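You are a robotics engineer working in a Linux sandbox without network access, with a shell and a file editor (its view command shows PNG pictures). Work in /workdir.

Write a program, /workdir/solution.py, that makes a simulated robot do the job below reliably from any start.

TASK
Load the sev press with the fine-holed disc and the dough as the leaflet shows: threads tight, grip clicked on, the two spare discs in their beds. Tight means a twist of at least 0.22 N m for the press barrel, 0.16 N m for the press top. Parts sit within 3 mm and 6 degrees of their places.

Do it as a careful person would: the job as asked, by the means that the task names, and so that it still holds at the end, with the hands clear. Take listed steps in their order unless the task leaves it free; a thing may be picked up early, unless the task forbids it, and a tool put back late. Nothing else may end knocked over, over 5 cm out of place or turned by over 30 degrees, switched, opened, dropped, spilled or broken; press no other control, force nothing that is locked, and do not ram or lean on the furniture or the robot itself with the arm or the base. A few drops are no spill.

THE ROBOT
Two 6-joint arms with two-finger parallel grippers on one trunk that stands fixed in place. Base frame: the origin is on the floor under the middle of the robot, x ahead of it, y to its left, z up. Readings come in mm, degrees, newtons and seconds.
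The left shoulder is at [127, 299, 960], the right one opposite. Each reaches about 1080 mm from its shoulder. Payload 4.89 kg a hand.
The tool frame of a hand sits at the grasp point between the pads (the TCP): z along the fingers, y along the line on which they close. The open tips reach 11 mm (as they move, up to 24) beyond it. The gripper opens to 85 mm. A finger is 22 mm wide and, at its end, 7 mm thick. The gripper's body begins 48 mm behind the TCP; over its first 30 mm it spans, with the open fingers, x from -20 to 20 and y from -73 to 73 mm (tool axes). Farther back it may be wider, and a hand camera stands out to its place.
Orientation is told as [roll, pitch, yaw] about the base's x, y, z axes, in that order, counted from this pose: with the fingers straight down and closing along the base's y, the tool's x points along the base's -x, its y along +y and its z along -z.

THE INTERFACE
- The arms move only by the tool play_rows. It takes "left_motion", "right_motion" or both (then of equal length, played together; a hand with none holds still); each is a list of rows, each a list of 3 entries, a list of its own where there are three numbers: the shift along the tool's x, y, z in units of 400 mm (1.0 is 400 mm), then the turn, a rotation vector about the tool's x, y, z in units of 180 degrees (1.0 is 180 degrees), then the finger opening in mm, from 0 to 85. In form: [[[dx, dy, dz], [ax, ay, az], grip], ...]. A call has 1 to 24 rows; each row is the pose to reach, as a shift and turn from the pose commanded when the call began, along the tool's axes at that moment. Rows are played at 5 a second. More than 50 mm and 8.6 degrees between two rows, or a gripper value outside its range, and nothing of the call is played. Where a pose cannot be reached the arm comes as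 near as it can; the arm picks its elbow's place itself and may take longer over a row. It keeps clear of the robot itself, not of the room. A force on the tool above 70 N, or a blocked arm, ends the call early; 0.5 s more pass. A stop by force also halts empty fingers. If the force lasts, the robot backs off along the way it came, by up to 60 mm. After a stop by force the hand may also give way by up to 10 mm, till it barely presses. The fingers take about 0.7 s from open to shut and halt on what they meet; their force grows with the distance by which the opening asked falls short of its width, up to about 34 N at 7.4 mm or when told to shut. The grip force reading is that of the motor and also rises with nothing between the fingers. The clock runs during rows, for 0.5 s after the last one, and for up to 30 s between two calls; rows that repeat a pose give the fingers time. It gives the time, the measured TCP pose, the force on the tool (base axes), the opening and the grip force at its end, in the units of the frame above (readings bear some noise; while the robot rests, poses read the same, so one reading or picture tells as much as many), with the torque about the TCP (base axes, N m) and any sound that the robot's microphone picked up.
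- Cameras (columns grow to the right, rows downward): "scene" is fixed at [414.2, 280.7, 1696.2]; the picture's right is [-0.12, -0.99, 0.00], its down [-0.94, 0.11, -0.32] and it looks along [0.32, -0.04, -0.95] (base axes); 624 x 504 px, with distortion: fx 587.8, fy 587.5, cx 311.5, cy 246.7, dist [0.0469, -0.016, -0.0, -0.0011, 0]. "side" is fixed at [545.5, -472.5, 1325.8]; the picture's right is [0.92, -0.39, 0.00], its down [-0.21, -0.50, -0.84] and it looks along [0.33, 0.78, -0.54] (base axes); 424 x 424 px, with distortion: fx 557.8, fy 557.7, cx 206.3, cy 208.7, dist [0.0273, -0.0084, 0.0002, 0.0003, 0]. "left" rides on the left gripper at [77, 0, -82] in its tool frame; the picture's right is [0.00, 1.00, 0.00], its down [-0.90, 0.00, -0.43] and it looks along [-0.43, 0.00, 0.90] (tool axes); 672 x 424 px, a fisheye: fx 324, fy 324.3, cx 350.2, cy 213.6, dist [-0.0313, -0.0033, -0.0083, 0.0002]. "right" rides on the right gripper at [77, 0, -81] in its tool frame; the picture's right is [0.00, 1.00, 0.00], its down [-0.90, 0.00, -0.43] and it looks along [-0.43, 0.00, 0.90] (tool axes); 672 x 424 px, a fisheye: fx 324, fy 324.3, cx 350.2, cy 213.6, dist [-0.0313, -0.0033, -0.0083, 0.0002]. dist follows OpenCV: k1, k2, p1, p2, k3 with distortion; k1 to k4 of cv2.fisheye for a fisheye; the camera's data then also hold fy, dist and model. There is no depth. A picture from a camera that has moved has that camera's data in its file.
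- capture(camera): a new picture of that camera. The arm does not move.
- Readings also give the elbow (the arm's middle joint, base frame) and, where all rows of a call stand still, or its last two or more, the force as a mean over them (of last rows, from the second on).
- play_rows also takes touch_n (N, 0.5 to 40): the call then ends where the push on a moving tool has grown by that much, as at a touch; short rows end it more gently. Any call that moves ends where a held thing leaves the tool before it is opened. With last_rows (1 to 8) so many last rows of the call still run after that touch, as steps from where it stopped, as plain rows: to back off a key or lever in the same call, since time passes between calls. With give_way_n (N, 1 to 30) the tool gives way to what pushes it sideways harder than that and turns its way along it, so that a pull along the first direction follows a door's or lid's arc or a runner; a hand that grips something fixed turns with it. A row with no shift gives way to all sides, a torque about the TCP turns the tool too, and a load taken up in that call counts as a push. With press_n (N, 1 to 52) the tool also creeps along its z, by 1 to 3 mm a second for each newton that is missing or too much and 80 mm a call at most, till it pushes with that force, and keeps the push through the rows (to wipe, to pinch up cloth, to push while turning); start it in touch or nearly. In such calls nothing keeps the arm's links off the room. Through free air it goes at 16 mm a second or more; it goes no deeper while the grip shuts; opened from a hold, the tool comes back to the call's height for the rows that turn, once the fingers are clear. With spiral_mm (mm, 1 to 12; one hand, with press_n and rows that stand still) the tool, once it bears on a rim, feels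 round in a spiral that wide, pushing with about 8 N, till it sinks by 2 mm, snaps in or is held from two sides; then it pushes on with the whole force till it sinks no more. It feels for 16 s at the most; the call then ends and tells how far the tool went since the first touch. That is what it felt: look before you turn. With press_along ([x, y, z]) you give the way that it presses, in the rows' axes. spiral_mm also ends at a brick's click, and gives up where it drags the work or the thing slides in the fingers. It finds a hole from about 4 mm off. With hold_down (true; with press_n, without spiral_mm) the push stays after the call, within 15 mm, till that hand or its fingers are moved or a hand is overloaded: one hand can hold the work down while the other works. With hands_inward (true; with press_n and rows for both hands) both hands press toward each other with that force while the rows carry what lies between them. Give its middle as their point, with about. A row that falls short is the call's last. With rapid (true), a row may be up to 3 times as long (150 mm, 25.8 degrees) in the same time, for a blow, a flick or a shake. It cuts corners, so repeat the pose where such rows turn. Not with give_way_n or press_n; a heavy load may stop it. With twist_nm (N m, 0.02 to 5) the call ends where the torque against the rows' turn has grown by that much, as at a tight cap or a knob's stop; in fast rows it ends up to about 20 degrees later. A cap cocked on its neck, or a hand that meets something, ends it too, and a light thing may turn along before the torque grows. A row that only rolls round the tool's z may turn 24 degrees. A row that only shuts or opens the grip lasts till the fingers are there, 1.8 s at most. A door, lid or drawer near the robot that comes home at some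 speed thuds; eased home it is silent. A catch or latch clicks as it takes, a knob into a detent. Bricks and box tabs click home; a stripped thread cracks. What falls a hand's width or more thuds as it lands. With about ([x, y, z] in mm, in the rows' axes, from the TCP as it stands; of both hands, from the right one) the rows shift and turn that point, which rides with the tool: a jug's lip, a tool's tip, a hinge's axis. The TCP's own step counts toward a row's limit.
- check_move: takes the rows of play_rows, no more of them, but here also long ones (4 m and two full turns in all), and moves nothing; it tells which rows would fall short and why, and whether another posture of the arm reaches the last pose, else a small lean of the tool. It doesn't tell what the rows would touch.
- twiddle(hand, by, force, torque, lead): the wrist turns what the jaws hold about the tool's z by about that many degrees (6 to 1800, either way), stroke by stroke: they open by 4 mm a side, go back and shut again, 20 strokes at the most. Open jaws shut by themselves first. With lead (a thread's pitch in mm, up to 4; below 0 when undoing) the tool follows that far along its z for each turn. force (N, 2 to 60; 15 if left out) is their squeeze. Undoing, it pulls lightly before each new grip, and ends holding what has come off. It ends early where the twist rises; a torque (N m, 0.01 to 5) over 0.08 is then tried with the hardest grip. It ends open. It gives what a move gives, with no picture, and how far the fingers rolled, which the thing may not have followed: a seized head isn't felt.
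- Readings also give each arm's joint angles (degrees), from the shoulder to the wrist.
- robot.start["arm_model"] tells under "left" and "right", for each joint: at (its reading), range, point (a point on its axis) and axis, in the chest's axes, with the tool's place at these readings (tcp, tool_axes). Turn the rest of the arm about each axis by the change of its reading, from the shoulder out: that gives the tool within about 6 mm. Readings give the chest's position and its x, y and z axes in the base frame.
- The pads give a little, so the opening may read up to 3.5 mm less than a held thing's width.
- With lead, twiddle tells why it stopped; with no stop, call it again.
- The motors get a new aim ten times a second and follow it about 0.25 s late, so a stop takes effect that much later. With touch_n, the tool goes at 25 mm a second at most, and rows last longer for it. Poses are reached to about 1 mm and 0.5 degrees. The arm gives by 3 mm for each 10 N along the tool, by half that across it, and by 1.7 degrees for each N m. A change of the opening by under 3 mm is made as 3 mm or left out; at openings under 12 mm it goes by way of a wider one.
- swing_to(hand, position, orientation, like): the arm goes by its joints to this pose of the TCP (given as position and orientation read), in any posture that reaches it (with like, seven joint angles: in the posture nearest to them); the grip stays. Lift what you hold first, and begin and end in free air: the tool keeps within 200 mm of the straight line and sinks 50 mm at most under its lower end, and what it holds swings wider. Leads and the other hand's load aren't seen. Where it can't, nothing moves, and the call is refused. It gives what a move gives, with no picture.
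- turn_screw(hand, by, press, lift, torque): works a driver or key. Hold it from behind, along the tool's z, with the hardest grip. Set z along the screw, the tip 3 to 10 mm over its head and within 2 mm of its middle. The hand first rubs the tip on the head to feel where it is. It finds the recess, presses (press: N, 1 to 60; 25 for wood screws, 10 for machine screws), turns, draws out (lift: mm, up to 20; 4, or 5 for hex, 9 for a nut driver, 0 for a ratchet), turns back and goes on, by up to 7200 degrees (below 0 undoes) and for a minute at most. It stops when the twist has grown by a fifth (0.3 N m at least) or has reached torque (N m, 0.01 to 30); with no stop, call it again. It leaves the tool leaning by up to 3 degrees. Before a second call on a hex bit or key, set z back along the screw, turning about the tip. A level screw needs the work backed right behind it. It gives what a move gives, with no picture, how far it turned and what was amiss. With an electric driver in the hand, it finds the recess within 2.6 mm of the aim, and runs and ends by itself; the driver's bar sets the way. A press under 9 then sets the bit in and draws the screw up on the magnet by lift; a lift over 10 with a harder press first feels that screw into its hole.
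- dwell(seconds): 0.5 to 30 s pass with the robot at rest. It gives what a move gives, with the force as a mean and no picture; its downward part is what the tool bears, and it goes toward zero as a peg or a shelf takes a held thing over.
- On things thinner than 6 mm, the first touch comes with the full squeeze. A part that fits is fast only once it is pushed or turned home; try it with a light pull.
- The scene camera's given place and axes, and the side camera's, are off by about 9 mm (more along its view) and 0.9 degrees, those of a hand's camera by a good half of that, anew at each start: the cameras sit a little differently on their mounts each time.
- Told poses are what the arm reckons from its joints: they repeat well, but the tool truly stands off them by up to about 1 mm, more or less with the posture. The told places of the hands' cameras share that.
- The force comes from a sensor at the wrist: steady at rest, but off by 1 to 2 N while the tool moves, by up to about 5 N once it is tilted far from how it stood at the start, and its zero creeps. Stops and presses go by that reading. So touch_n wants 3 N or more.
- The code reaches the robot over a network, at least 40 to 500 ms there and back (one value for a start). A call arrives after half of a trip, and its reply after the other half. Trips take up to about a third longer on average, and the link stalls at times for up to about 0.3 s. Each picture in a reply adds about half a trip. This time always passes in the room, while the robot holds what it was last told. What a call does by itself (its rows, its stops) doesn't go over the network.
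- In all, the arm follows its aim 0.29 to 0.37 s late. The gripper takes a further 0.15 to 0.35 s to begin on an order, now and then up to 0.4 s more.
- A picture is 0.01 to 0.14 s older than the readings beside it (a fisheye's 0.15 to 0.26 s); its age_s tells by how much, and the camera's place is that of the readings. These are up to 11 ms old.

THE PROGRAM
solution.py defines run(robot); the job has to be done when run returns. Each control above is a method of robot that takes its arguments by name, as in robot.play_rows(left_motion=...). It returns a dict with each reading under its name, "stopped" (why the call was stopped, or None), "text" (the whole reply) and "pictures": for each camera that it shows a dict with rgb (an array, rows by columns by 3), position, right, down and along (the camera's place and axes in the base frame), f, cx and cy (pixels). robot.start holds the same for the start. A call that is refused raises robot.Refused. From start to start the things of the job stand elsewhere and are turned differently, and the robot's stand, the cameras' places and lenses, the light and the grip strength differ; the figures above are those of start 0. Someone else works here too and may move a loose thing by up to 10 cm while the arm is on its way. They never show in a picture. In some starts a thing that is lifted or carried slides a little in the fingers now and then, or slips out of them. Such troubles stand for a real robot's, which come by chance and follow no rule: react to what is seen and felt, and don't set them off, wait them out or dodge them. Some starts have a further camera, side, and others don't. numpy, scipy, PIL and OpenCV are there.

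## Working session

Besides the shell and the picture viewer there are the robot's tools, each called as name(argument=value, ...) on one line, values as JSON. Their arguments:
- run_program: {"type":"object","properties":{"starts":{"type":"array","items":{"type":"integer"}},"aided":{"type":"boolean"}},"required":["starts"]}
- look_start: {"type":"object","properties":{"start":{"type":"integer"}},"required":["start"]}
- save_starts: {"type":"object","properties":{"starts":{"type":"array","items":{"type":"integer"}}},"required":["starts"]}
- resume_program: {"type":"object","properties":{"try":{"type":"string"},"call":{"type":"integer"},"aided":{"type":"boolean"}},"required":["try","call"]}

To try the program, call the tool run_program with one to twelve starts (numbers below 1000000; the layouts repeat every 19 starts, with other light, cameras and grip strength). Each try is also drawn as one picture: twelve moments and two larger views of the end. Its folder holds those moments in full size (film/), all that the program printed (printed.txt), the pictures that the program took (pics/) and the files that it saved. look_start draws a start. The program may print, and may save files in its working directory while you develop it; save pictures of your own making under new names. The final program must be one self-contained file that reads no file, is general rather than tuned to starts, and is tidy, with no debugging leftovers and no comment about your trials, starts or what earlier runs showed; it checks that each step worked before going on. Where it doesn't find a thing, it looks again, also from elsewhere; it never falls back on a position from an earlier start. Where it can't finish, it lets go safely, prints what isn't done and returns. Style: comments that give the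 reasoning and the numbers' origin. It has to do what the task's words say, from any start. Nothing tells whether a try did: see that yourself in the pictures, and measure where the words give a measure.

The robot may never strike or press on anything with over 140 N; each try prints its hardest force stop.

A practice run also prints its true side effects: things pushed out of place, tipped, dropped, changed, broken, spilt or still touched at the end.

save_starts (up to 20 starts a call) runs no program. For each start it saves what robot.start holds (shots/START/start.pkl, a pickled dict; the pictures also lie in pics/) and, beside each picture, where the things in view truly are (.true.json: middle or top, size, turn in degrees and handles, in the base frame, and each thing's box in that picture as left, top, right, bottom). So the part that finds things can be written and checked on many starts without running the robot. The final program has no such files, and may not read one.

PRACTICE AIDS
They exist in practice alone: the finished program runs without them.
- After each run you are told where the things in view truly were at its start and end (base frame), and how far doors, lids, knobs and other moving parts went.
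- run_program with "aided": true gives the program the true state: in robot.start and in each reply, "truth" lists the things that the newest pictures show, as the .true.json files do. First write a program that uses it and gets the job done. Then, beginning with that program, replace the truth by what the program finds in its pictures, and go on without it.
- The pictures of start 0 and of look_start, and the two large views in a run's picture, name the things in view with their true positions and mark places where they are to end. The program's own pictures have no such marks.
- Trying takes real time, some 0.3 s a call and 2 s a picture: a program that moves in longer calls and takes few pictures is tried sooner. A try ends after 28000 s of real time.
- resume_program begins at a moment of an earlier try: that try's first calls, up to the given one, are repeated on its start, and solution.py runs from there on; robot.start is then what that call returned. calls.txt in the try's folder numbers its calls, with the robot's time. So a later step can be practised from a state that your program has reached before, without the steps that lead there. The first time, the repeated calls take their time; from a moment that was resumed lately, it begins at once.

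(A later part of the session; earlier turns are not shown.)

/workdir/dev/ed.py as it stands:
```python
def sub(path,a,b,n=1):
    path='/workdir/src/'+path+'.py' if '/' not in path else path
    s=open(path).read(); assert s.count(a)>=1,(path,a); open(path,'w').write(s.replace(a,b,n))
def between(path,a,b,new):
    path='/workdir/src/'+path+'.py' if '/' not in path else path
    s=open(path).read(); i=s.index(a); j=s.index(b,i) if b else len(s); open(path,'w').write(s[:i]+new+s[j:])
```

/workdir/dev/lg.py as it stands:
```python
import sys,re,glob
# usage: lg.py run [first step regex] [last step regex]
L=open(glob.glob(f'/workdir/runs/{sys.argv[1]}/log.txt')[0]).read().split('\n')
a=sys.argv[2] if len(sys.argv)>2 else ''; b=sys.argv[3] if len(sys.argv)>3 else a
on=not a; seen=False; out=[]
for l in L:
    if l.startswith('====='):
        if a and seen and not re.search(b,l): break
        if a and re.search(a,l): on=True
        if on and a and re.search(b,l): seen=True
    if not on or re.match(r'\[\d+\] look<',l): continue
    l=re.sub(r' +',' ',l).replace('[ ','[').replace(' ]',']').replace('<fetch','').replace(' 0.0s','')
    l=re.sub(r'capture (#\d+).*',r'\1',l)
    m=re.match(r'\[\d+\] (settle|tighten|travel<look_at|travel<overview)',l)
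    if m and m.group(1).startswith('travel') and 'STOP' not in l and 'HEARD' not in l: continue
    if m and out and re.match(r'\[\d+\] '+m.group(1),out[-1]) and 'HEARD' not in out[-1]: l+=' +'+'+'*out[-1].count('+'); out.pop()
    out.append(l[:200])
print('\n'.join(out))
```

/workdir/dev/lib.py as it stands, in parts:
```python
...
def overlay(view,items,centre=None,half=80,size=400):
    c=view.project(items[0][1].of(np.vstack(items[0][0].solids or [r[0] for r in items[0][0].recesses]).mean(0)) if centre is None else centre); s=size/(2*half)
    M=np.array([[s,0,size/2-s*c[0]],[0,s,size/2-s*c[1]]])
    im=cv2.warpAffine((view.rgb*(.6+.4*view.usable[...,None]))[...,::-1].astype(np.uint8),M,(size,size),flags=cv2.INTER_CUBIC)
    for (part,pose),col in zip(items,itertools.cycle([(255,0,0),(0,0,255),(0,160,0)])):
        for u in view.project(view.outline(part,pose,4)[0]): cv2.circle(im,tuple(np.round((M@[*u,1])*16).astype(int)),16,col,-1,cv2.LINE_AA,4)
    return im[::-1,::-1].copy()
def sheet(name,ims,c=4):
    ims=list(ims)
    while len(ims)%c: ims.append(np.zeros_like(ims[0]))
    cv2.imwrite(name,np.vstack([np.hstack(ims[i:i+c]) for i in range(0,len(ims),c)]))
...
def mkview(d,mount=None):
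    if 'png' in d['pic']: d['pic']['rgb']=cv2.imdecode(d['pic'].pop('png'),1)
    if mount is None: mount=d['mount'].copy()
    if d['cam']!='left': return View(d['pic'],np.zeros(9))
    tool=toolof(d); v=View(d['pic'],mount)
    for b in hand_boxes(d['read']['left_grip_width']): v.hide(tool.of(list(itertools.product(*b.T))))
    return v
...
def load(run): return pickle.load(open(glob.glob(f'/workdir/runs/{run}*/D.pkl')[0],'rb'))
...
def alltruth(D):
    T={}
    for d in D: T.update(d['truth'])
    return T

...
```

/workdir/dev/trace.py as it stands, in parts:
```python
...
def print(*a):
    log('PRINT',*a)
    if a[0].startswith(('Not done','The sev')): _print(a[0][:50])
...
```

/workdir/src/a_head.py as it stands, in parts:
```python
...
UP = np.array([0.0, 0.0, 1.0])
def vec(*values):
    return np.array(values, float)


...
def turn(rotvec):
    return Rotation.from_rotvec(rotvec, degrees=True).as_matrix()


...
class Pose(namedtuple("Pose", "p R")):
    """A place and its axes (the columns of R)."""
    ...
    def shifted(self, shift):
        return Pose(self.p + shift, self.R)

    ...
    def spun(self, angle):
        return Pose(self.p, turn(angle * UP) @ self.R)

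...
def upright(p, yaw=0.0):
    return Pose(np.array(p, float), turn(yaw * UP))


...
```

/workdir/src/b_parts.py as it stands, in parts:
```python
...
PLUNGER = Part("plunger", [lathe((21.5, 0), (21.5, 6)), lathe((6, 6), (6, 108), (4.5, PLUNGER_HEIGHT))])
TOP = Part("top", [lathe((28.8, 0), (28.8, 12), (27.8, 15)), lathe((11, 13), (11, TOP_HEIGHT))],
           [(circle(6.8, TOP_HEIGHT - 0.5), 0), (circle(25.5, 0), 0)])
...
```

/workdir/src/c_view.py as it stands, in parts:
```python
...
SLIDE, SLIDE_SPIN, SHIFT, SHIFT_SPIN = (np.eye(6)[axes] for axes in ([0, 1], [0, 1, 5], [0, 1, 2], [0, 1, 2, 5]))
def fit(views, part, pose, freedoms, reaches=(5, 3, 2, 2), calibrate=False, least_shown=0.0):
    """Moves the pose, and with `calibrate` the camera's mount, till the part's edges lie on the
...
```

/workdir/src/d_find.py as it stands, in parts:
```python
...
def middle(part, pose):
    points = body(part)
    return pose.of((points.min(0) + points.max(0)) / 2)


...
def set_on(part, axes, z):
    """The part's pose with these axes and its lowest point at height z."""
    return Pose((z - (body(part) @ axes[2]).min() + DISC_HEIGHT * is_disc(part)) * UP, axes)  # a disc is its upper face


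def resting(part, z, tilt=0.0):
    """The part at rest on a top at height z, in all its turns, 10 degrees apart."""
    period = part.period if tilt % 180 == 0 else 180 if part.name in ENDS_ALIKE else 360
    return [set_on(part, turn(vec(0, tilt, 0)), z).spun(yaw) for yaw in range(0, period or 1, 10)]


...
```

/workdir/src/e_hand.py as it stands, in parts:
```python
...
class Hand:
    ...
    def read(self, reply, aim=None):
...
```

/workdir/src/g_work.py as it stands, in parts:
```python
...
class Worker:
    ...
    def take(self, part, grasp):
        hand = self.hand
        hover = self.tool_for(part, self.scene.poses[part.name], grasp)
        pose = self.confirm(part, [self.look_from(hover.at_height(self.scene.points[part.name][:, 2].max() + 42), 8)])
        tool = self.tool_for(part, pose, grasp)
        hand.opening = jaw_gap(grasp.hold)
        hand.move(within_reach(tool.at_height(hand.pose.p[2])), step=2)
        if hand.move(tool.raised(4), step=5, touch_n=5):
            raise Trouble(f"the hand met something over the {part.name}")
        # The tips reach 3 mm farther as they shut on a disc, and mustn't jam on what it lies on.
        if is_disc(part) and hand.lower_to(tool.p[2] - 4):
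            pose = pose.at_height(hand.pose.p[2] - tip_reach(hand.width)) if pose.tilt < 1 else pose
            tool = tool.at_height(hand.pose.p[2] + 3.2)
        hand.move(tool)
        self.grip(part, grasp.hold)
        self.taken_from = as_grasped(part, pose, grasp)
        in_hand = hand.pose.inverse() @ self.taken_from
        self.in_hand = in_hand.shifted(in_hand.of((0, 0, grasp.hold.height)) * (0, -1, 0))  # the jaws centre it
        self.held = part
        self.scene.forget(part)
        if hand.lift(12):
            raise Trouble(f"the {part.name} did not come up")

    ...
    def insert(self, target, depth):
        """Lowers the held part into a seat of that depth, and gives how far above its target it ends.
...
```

```bash
cd /workdir && python3 dev/lg.py 059_start24 "finding" | cut -c1-150 | grep -v "^\[" | head -40; python3 dev/lg.py 059_start21 "dough" | grep -E "pinch|plan|TRUE" | grep -v open_to | sed -E 's/.* w ([0-9.]+) ([0-9.]+)(.{0,8}).*/\1\/\2\3/' | tr '\n' ' ' | sed 's/>/\n>/g'; python3 dev/lg.py 059_start21 "star disc 1" | cut -c1-150 | grep -A9 "> plan"| tail -7
```

```text
===== finding the stand t=2
 > find_stand [4] -> <[867.1 240. 740.] y-100.1 t0.0> 1.1s
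 > calibrate_roughly [7] <[867.1 240. 740.] y-100.1 t0.0> -> (<[863.1 231.7 739.4] y-100.3 t0.0> 0.97) 1.4s
 > update [4] [10] -> grip 1.00 dough 0.99 fine-ho 0.99 top 0.98 star di 0.97 slotted 0.95 plunger 0.93 barrel 0.87 ring 0.86 leaflet 0.74 9.7s
 stand <[863.1 231.7 739.4] y-100.3 t0.0>
 grip <[810.9 40.2 739.4] y-0.0 t0.0>
 dough <[971.1 153.7 739.4] y-0.0 t0.0>
 fine-holed disc <[748.9 188.5 759.4] y-0.0 t0.0>
 top <[819.9 402.4 739.4] y-0.0 t0.0>
 star disc <[748.2 110.6 759.4] y29.0 t0.0>
 slotted disc <[749.7 266.6 759.4] y-90.0 t0.0>
 plunger <[924.8 430.1 739.4] y-0.0 t0.0>
 barrel <[722.5 460.9 739.4] y-0.0 t0.0>
 ring <[726.2 373.1 739.4] y21.9 t0.0>
 leaflet <[1047.3 112.2 725.1] y87.8 t0.0>
 > feel_top [888. 189.6 767.4] -> -0.69
 > fit [10] stand <[863.1 231.7 738.7] y-100.3 t0.0> (8 6 4 3 2 2) True -> (<[863. 231.4 738.7] y-100.3 t0.0> 0.98) 0.1s
 > calibrate -> None 12.9s
 mount [-8.59, -2.74, -8.99, -0.16, 0.05, 0.49, -0.64, 0.83, 0.18]
 
> plan dough [124] [18] 28 [2] -
> (G(-20,0,0) <[813.3 342.4 859.7] y7.4 t0.0
>) 0.1s  TRUE press top [709.0, 409.0, 763.0] -65.0 22 [736.0, 790.0] 37.4/0.6  37.4/0.4  37.4/1.3  37.4/1.1  37.4/1.1  37.4/0.9  37.4/1.2  37.4/0.9   
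> pinch 37.40 -
> False 38.2/1.0  37.4/0.3  37.4/0.5  37.4/0.9  37.4/0.7  37.4/0.7  37.4/1.0  37.4/1.1   
> pinch 37.40 -
> False 37.4/0.1 STOP st 38.2/0.9  37.4/1.3  38.2/0.9  38.2/0.6  38.2/0.8  37.4/1.0  38.2/0.7   
> pinch 37.40 -
> False  
> plan dough [124] [18] 28 [2] -
> (G(70,0,0) <[813.3 342.4 859.7] y7.4 t0.0
>) 0.1s 38.2/1.0 STOP st 38.2/1.6  38.2/0.9  38.2/0.9  38.2/1.4  38.2/1.3  38.2/1.6  38.2/1.3   
> pinch 37.40 -
> False 38.2/1.5 STOP st 37.4/1.4  37.4/1.0  37.4/1.8  37.4/0.7  37.4/1.2  37.4/1.3  37.4/0.7   
> pinch 37.40 -
> False 38.5/0.8  38.5/1.6  38.5/1.7  38.5/1.1  38.5/0.6  38.5/1.8  38.5/1.4  38.5/1.4   
> pinch 37.40 -
> False  
> plan dough [124] [18] 28 [2] -
> (G(-20,0,0) <[813.3 342.4 859.7] y7.4 t0.0
>) 0.1s 37.4/0.4  37.4/0.7  37.4/0.7  37.4/0.4  37.4/0.7  37.4/1.0  37.4/0.6  37.4/0.5   
> pinch 37.40 -
> False 38.2/1.0  37.4/0.6  37.4/0.5  38.2/0.3  38.2/1.3  38.2/0.5  37.4/0.6  37.4/0.2   
> pinch 37.40 -
> False 38.2/0.9  38.5/1.1  38.5/0.8  38.2/0.6  38.2/0.6  38.2/0.8  38.5/1.1  38.5/0.6   
> pinch 37.40 -
> False  > locate [1] star disc <[765.7 197.6 738.7] y-15.7 t0.0> -> (<[765.2 197.4 738.7] y-15.7 t0.0> 0.79)
 > read_disc <[765.2 197.4 738.7] y-15.7 t0.0> -> (star disc <[765.2 197.4 738.7] y-12.7 t0.0> 0.67) 0.1s
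[81] take [765.7 197.1 782.9] [-0.1 -0.2 19.9] F [0.2 0.1 0.8] T 0.01 w 63.4 0.1 
[82] take [765.3 197.7 764.1] [-0.1 -0.2 19.9] F [0.2 -0.1 0.7] T 0.02 w 63.4 0.1 
[83] lower_to<take [765.2 197.5 757.3] [0. -0.1 19.9] F [0. 0.2 1.1] T 0.02 w 63.4 0.5 touch
[84] take [765.4 197.6 760.5] [-0.1 -0.2 19.9] F [-0.1 -0.1 0.6] T 0.01 w 63.4 0.0 
[85] open_to<grip [766.2 197. 763.5] [-0.3 0.2 19.9] F [0.4 0.2 6.4] T 0.01 w 40.3 0.8 
```

View /workdir/runs/059_start24/film.png

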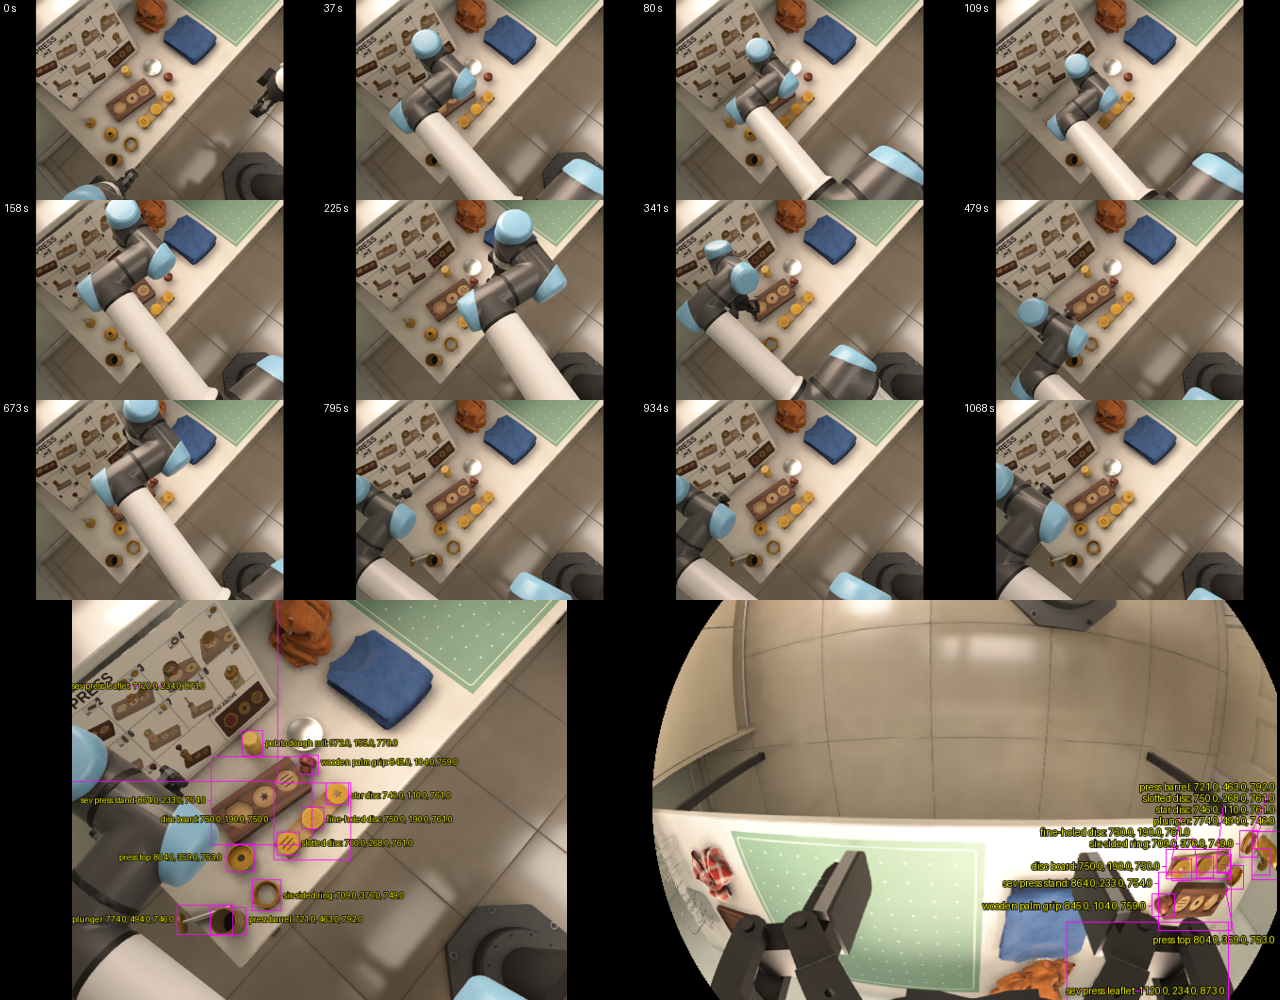

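```bash
cd /workdir
for r in 042 041 045 046; do echo "## $r"; cat runs/${r}_*/printed.txt | cut -c1-170 | head -14; done
```

```text
## 042
35.5 35.1 |35.1/0.1 F1.1 |35.6/1.5 F4.3 |35.9/2.0 F2.7 ^35.9/1.8 F-0.3 [887.0, 75.0, 779.0]
35.0 35.6 |35.6/0.2 F0.7 |35.6/0.0 F-0.9 |35.9/2.3 F1.4 ^35.6/1.0 F-1.0 [889.0, 77.0, 776.0]
34.5 34.8 |34.8/0.8 F1.5 |35.1/1.2 F5.2 |35.1/0.9 F0.2 ^35.1/0.1 F-0.9 [889.0, 80.0, 778.0]
34.0 34.3 |34.3/0.5 F0.7 |35.1/1.8 F4.8 |34.8/3.4 F3.7 ^34.3/1.4 F-1.3 [890.0, 79.0, 779.0]
35.5 35.1 |35.1/0.8 F3.1 |35.9/2.7 F2.8 |35.9/2.8 F2.9 ^35.6/1.0 F-1.6 [889.0, 78.0, 778.0]
35.0 35.1 |35.1/0.2 F0.7 |35.6/1.5 F3.0 |35.1/1.6 F-0.2 ^35.1/1.6 F-0.8 [888.0, 80.0, 781.0]
34.5 34.8 |34.8/0.0 F1.0 |34.3/2.5 F2.9 |34.8/3.2 F3.7 ^34.3/2.5 F-0.4 [887.0, 80.0, 775.0]
34.0 34.3 |34.3/0.1 F0.4 |34.8/1.1 F4.2 |34.8/4.1 F4.1 ^34.3/1.2 F0.0STOP [885.0, 78.0, 771.0]
35.5 35.1 |35.1/0.0 F0.5 |35.9/1.7 F3.6 |35.9/2.3 F2.5 ^35.6/1.4 F0.0 [887.0, 81.0, 779.0]
35.0 34.8 |34.8/0.2 F1.5 |35.6/2.2 F3.4 |35.6/2.3 F3.6 ^35.1/1.4 F-0.2 [886.0, 81.0, 777.0]
34.5 34.3 |34.3/0.4 F1.3 |34.8/1.4 F5.1 |35.1/2.4 F2.3 ^34.8/1.3 F-0.6 [885.0, 83.0, 779.0]
34.0 34.3 |34.3/0.2 F1.3 |35.1/1.7 F4.5 |43.7/0.1 F0.3STOP 5  ^34.3/1.8 F-1.1 [885.0, 84.0, 772.0]
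35.5 35.9 |35.9/0.0 F-0.2 |36.4/1.1 F0.8 |30.7/12.9 F2.1 ^35.9/1.2 F-0.9STOP [886.0, 83.0, 771.0]
35.0 34.8 |34.8/0.0 F0.6 |35.1/1.0 F1.4 |35.1/1.1 F1.1 ^35.1/1.1 F-0.1 [886.0, 82.0, 770.0]
## 041
0 37.5 (1.5)37.7/1.8>38.0/0.9>38.0/1.6^37.7/0.7 [886.0, 77.0, 778.0]
9 37.5 (1.3)37.7/0.7>37.7/0.8>37.7/1.4^37.2/0.1STOP [886.0, 78.0, 770.0]
0 37.5 (1.5)37.7/1.0>37.7/1.9>37.7/0.8^37.7/0.5STOP [886.0, 78.0, 770.0]
9 37.5 (1.3)37.7/0.8>37.7/0.6>37.7/0.8^37.2/0.2STOP [885.0, 77.0, 770.0]
0 37.5 (1.5)38.0/1.2>37.7/0.5>37.7/0.8^37.7/0.9 [884.0, 77.0, 770.0]
9 37.5 (1.5)37.7/0.6>37.7/0.6>37.7/0.8^37.2/0.5 [882.0, 77.0, 770.0]
0 37.5 (1.6)37.2/0.1STOP 2 >37.7/0.4>37.7/0.7^37.7/0.8 [884.0, 75.0, 770.0]
9 37.5 (1.5)38.5/0.5>38.5/1.1>38.5/0.9^38.0/0.1 [887.0, 75.0, 770.0]
0 37.5 (1.5)38.0/1.2>38.0/0.8>38.0/1.3^38.0/1.0 [885.0, 78.0, 776.0]
9 37.5 (1.6)36.9/1.4>36.9/1.4>36.9/1.3^36.9/1.3 [885.0, 76.0, 777.0]
0 37.5 (1.3)38.0/1.6>38.0/2.1>38.0/0.9^38.0/0.9 [885.0, 78.0, 778.0]
9 37.5 (1.5)37.7/0.7>37.7/1.0>37.7/0.6^37.7/0.5STOP [885.0, 78.0, 770.0]
0 37.0 (2.1)37.7/0.4STOP 2 >37.7/0.9>37.7/0.6^37.7/0.8 [885.0, 78.0, 770.0]
9 37.0 (1.6)36.4/0.9>36.4/1.3>36.4/1.2^36.4/1.5 [885.0, 78.0, 777.0]
## 045
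 -28 38.4/0.7>38.4/1.1 | 36.0/2.6^36.0/1.8
  11 39.6/0.1STOP>39.6/0.1 | 34.4/1.9^34.4/1.9
 -26 38.4/0.8>38.4/0.2 | 35.2/1.9^35.2/1.7
  -8 38.8/0.3>38.8/0.4 | 35.6/1.9^35.2/2.1
  56 47.6/1.2STOP>38.4/0.4 | 35.6/2.2^35.2/2.3
 -18 38.8/0.2>38.8/0.3 | 35.2/1.6^35.2/1.6
 -21 38.4/0.2>38.4/0.0 | 30.4/15.4^35.6/0.1STOP
 -47 38.0/0.7>38.0/0.2 | 35.6/1.7^35.6/1.1
  21 38.8/0.0>38.8/0.1 | 35.2/1.4^35.2/1.0
   2 38.0/0.4>38.0/0.7 | 35.2/1.0^35.2/0.5
  47 38.8/0.2>38.8/0.2 | 35.2/1.4^35.2/1.0
  23 38.4/0.0>38.4/0.0 | 44.8/1.1^35.2/0.9STOP
 -47 38.0/0.0>38.0/0.1 | 35.6/0.6^35.6/0.6
  47 38.4/0.1>38.4/0.2 | 35.6/0.0STOP^35.6/0.1
## 046
 -42 40.8/111 40.8/002 40.0/245 | 36.8/1.9^36.8/2.0
  18 40.8/000 40.8/100 40.0/101 39.2/66a | 35.6/2.1^35.6/2.1
 -40 41.2/010 40.4/349 | 36.8/2.1^36.8/2.3
 -12 41.2/000 40.4/211 39.6/982 | 36.4/2.1^36.4/2.2
  84 41.2/233 40.4/475 | 36.8/1.5^36.8/1.4
 -27 41.2/022 40.4/3b2 | 37.2/2.5^37.2/1.1
 -32 41.2/011 40.4/362 | 37.2/1.5^37.2/1.5
 -70 41.6/302 40.4/4a7 | 37.2/1.6^37.2/1.9
  32 41.2/524 | 38.0/1.3^38.0/1.2
   2 40.8/414 40.0/745 | 37.6/2.0^37.6/1.0
  70 41.2/123 40.4/6a0 | 37.2/2.0^37.2/1.6
  34 41.2/161 40.4/572 | 37.2/1.6^37.2/2.1
 -71 40.8/511 40.0/493 | 37.6/1.1^37.6/1.8
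  71 41.2/410 40.4/323 39.6/5c6 | 36.8/0.0STOP^37.2/0.1
```

```bash
cd /workdir
cat > /tmp/v1.py <<'EOF'
exec(open('/workdir/dev/lib.py').read())
ims=[]
for run,ns in (('059_start21',(265,665)),('059_start24',(184,377))):
    D=load(run)
    for n in ns:
        ds=[d for d in D if d['n']<=n][-3:]
        for nm in ('wooden palm grip','plunger','press top'):
            t=alltruth([d for d in D if d['n']<=n]).get(nm); print(run,n,nm,t['centre'],t['yaw'],t['tilt'],t['foot_top_z'])
        for d in ds[:2]: ims.append(mkview(d).rgb[...,::-1].astype(np.uint8)[::-1,::-1])
sheet('/tmp/a.png',ims,2)
EOF
python3 /tmp/v1.py
```

```text
059_start21 265 wooden palm grip [819.0, 11.0, 762.0] -79.0 96 [734.0, 790.0]
059_start21 265 plunger [872.0, 476.0, 795.0] 61.0 0 [740.0, 850.0]
059_start21 265 press top [783.0, 461.0, 753.0] -30.0 0 [740.0, 766.0]
059_start21 665 wooden palm grip [819.0, 11.0, 762.0] -79.0 96 [734.0, 790.0]
059_start21 665 plunger [727.0, 444.0, 755.0] 91.0 97 [719.0, 792.0]
059_start21 665 press top [708.0, 409.0, 763.0] -66.0 22 [736.0, 790.0]
059_start24 184 wooden palm grip [845.0, 104.0, 759.0] 45.0 72 [726.0, 793.0]
059_start24 184 plunger [925.0, 431.0, 795.0] 21.0 0 [740.0, 850.0]
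059_start24 184 press top [756.0, 422.0, 753.0] -16.0 180 [740.0, 766.0]
059_start24 377 wooden palm grip [845.0, 104.0, 759.0] 45.0 72 [726.0, 793.0]
059_start24 377 plunger [774.0, 494.0, 746.0] 150.0 90 [715.0, 776.0]
059_start24 377 press top [804.0, 359.0, 753.0] 80.0 180 [740.0, 766.0]
```

View /tmp/a.png

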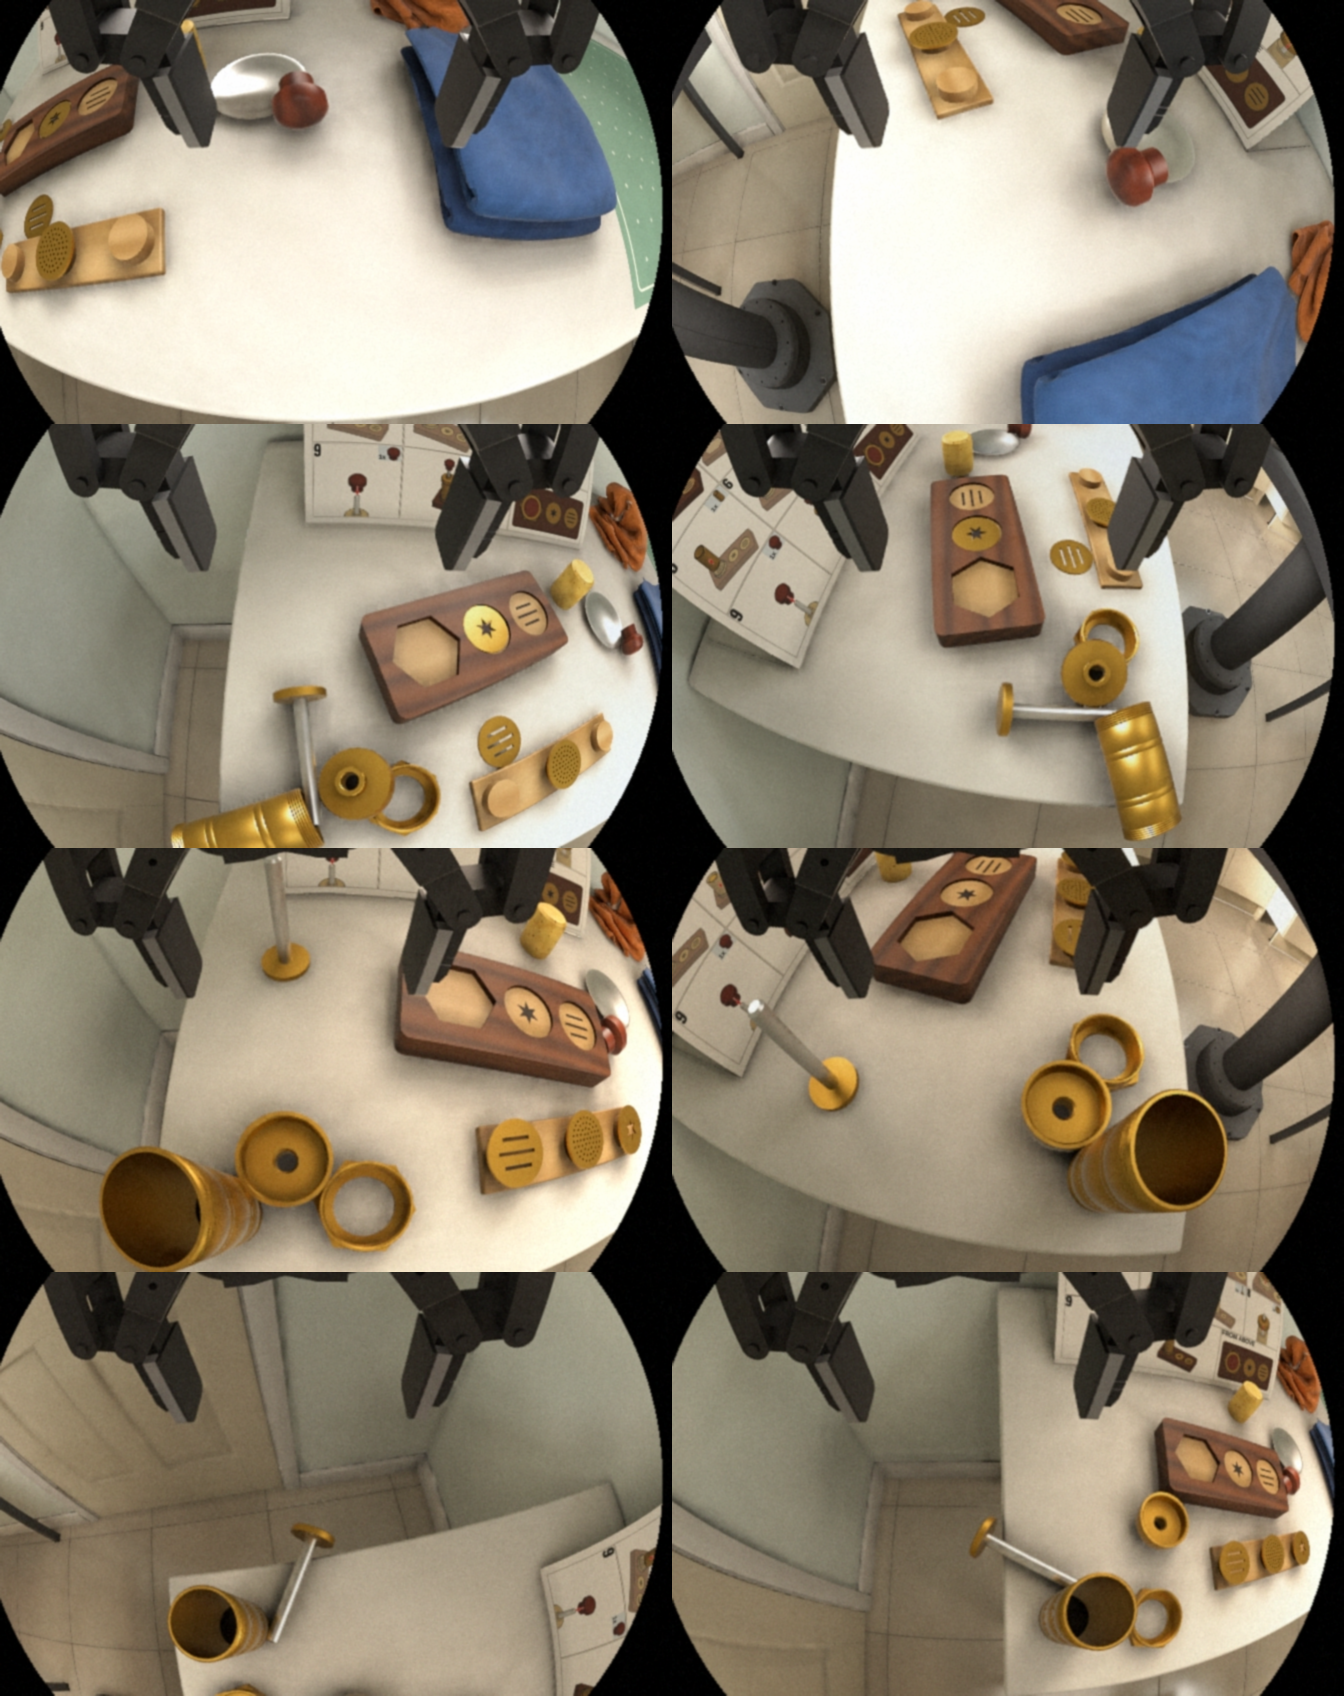

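```bash
cd /workdir && cat > /tmp/p4.py <<'EOF'
import sys; sys.path.insert(0,'/workdir/dev')
from ed import *
sub('d_find','''    return [set_on(part, turn(vec(0, tilt, 0)), z).spun(yaw) for yaw in range(0, period or 1, 10)]''','''    pose = set_on(part, turn(vec(0, tilt, 0)), z) if tilt else upright(z * UP)
    return [pose.spun(yaw) for yaw in range(0, period or 1, 10)]''')
sub('g_work','hand.pose.p[2] + 3.2)','hand.pose.p[2] + 1.6)')
sub('g_work',"# The tips reach 3 mm farther as they shut on a disc, and mustn't jam on what it lies on.","# The tips reach 3 mm farther as they shut on a disc; they should just brush what it lies on.")
EOF
python3 /tmp/p4.py
cat > /tmp/v2.py <<'EOF'
exec(open('/workdir/dev/lib.py').read())
ims=[]
def views(run,n): return [mkview(d) for d in [d for d in load(run) if d['n']<=n][-3:]]
def lying(part,c,head,tilt):
    R=turn(head*UP)@turn(vec(0,tilt,0)); p=Pose(np.zeros(3),R); return p.shifted(vec(*c)-middle(part,p))
for run,n,part,g in (('059_start21',665,PLUNGER,lying(PLUNGER,(727,444,754),181,97)),('059_start24',377,PLUNGER,lying(PLUNGER,(774,494,745),240,90)),
    ('059_start24',193,TOP,lying(TOP,(756,422,752),0,180)),('059_start24',334,TOP,lying(TOP,(806,358,752),0,180))):
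    vs=views(run,n); p,m=fit(vs,part,g,np.eye(6),(8,5,3,2,2)); print(part.name,middle(part,p),p.tilt,m,[round(fit([v],part,p,SHIFT)[1],2) for v in vs])
    ims+=[overlay(v,[(part,p)],half=85 if part is PLUNGER else 60,size=380) for v in vs]
sheet('/tmp/a.png',ims,3)
EOF
python3 /tmp/v2.py
```

```text
plunger [726.97 444.35 753.47] 97.44296468284887 0.7802690582959642 [np.float64(0.81), np.float64(0.72), np.float64(0.84)]
plunger [772.78 492.2  744.3 ] 89.92035072750596 0.6984536082474226 [np.float64(0.67), np.float64(0.83), np.float64(0.89)]
top [756.46 423.65 749.1 ] 170.2663511464065 0.5668016194331984 [np.float64(0.75), np.float64(0.63), np.float64(0.45)]
top [806.71 358.59 752.36] 177.03914192089013 0.7551622418879056 [np.float64(0.81), np.float64(0.78), np.float64(0.8)]
```

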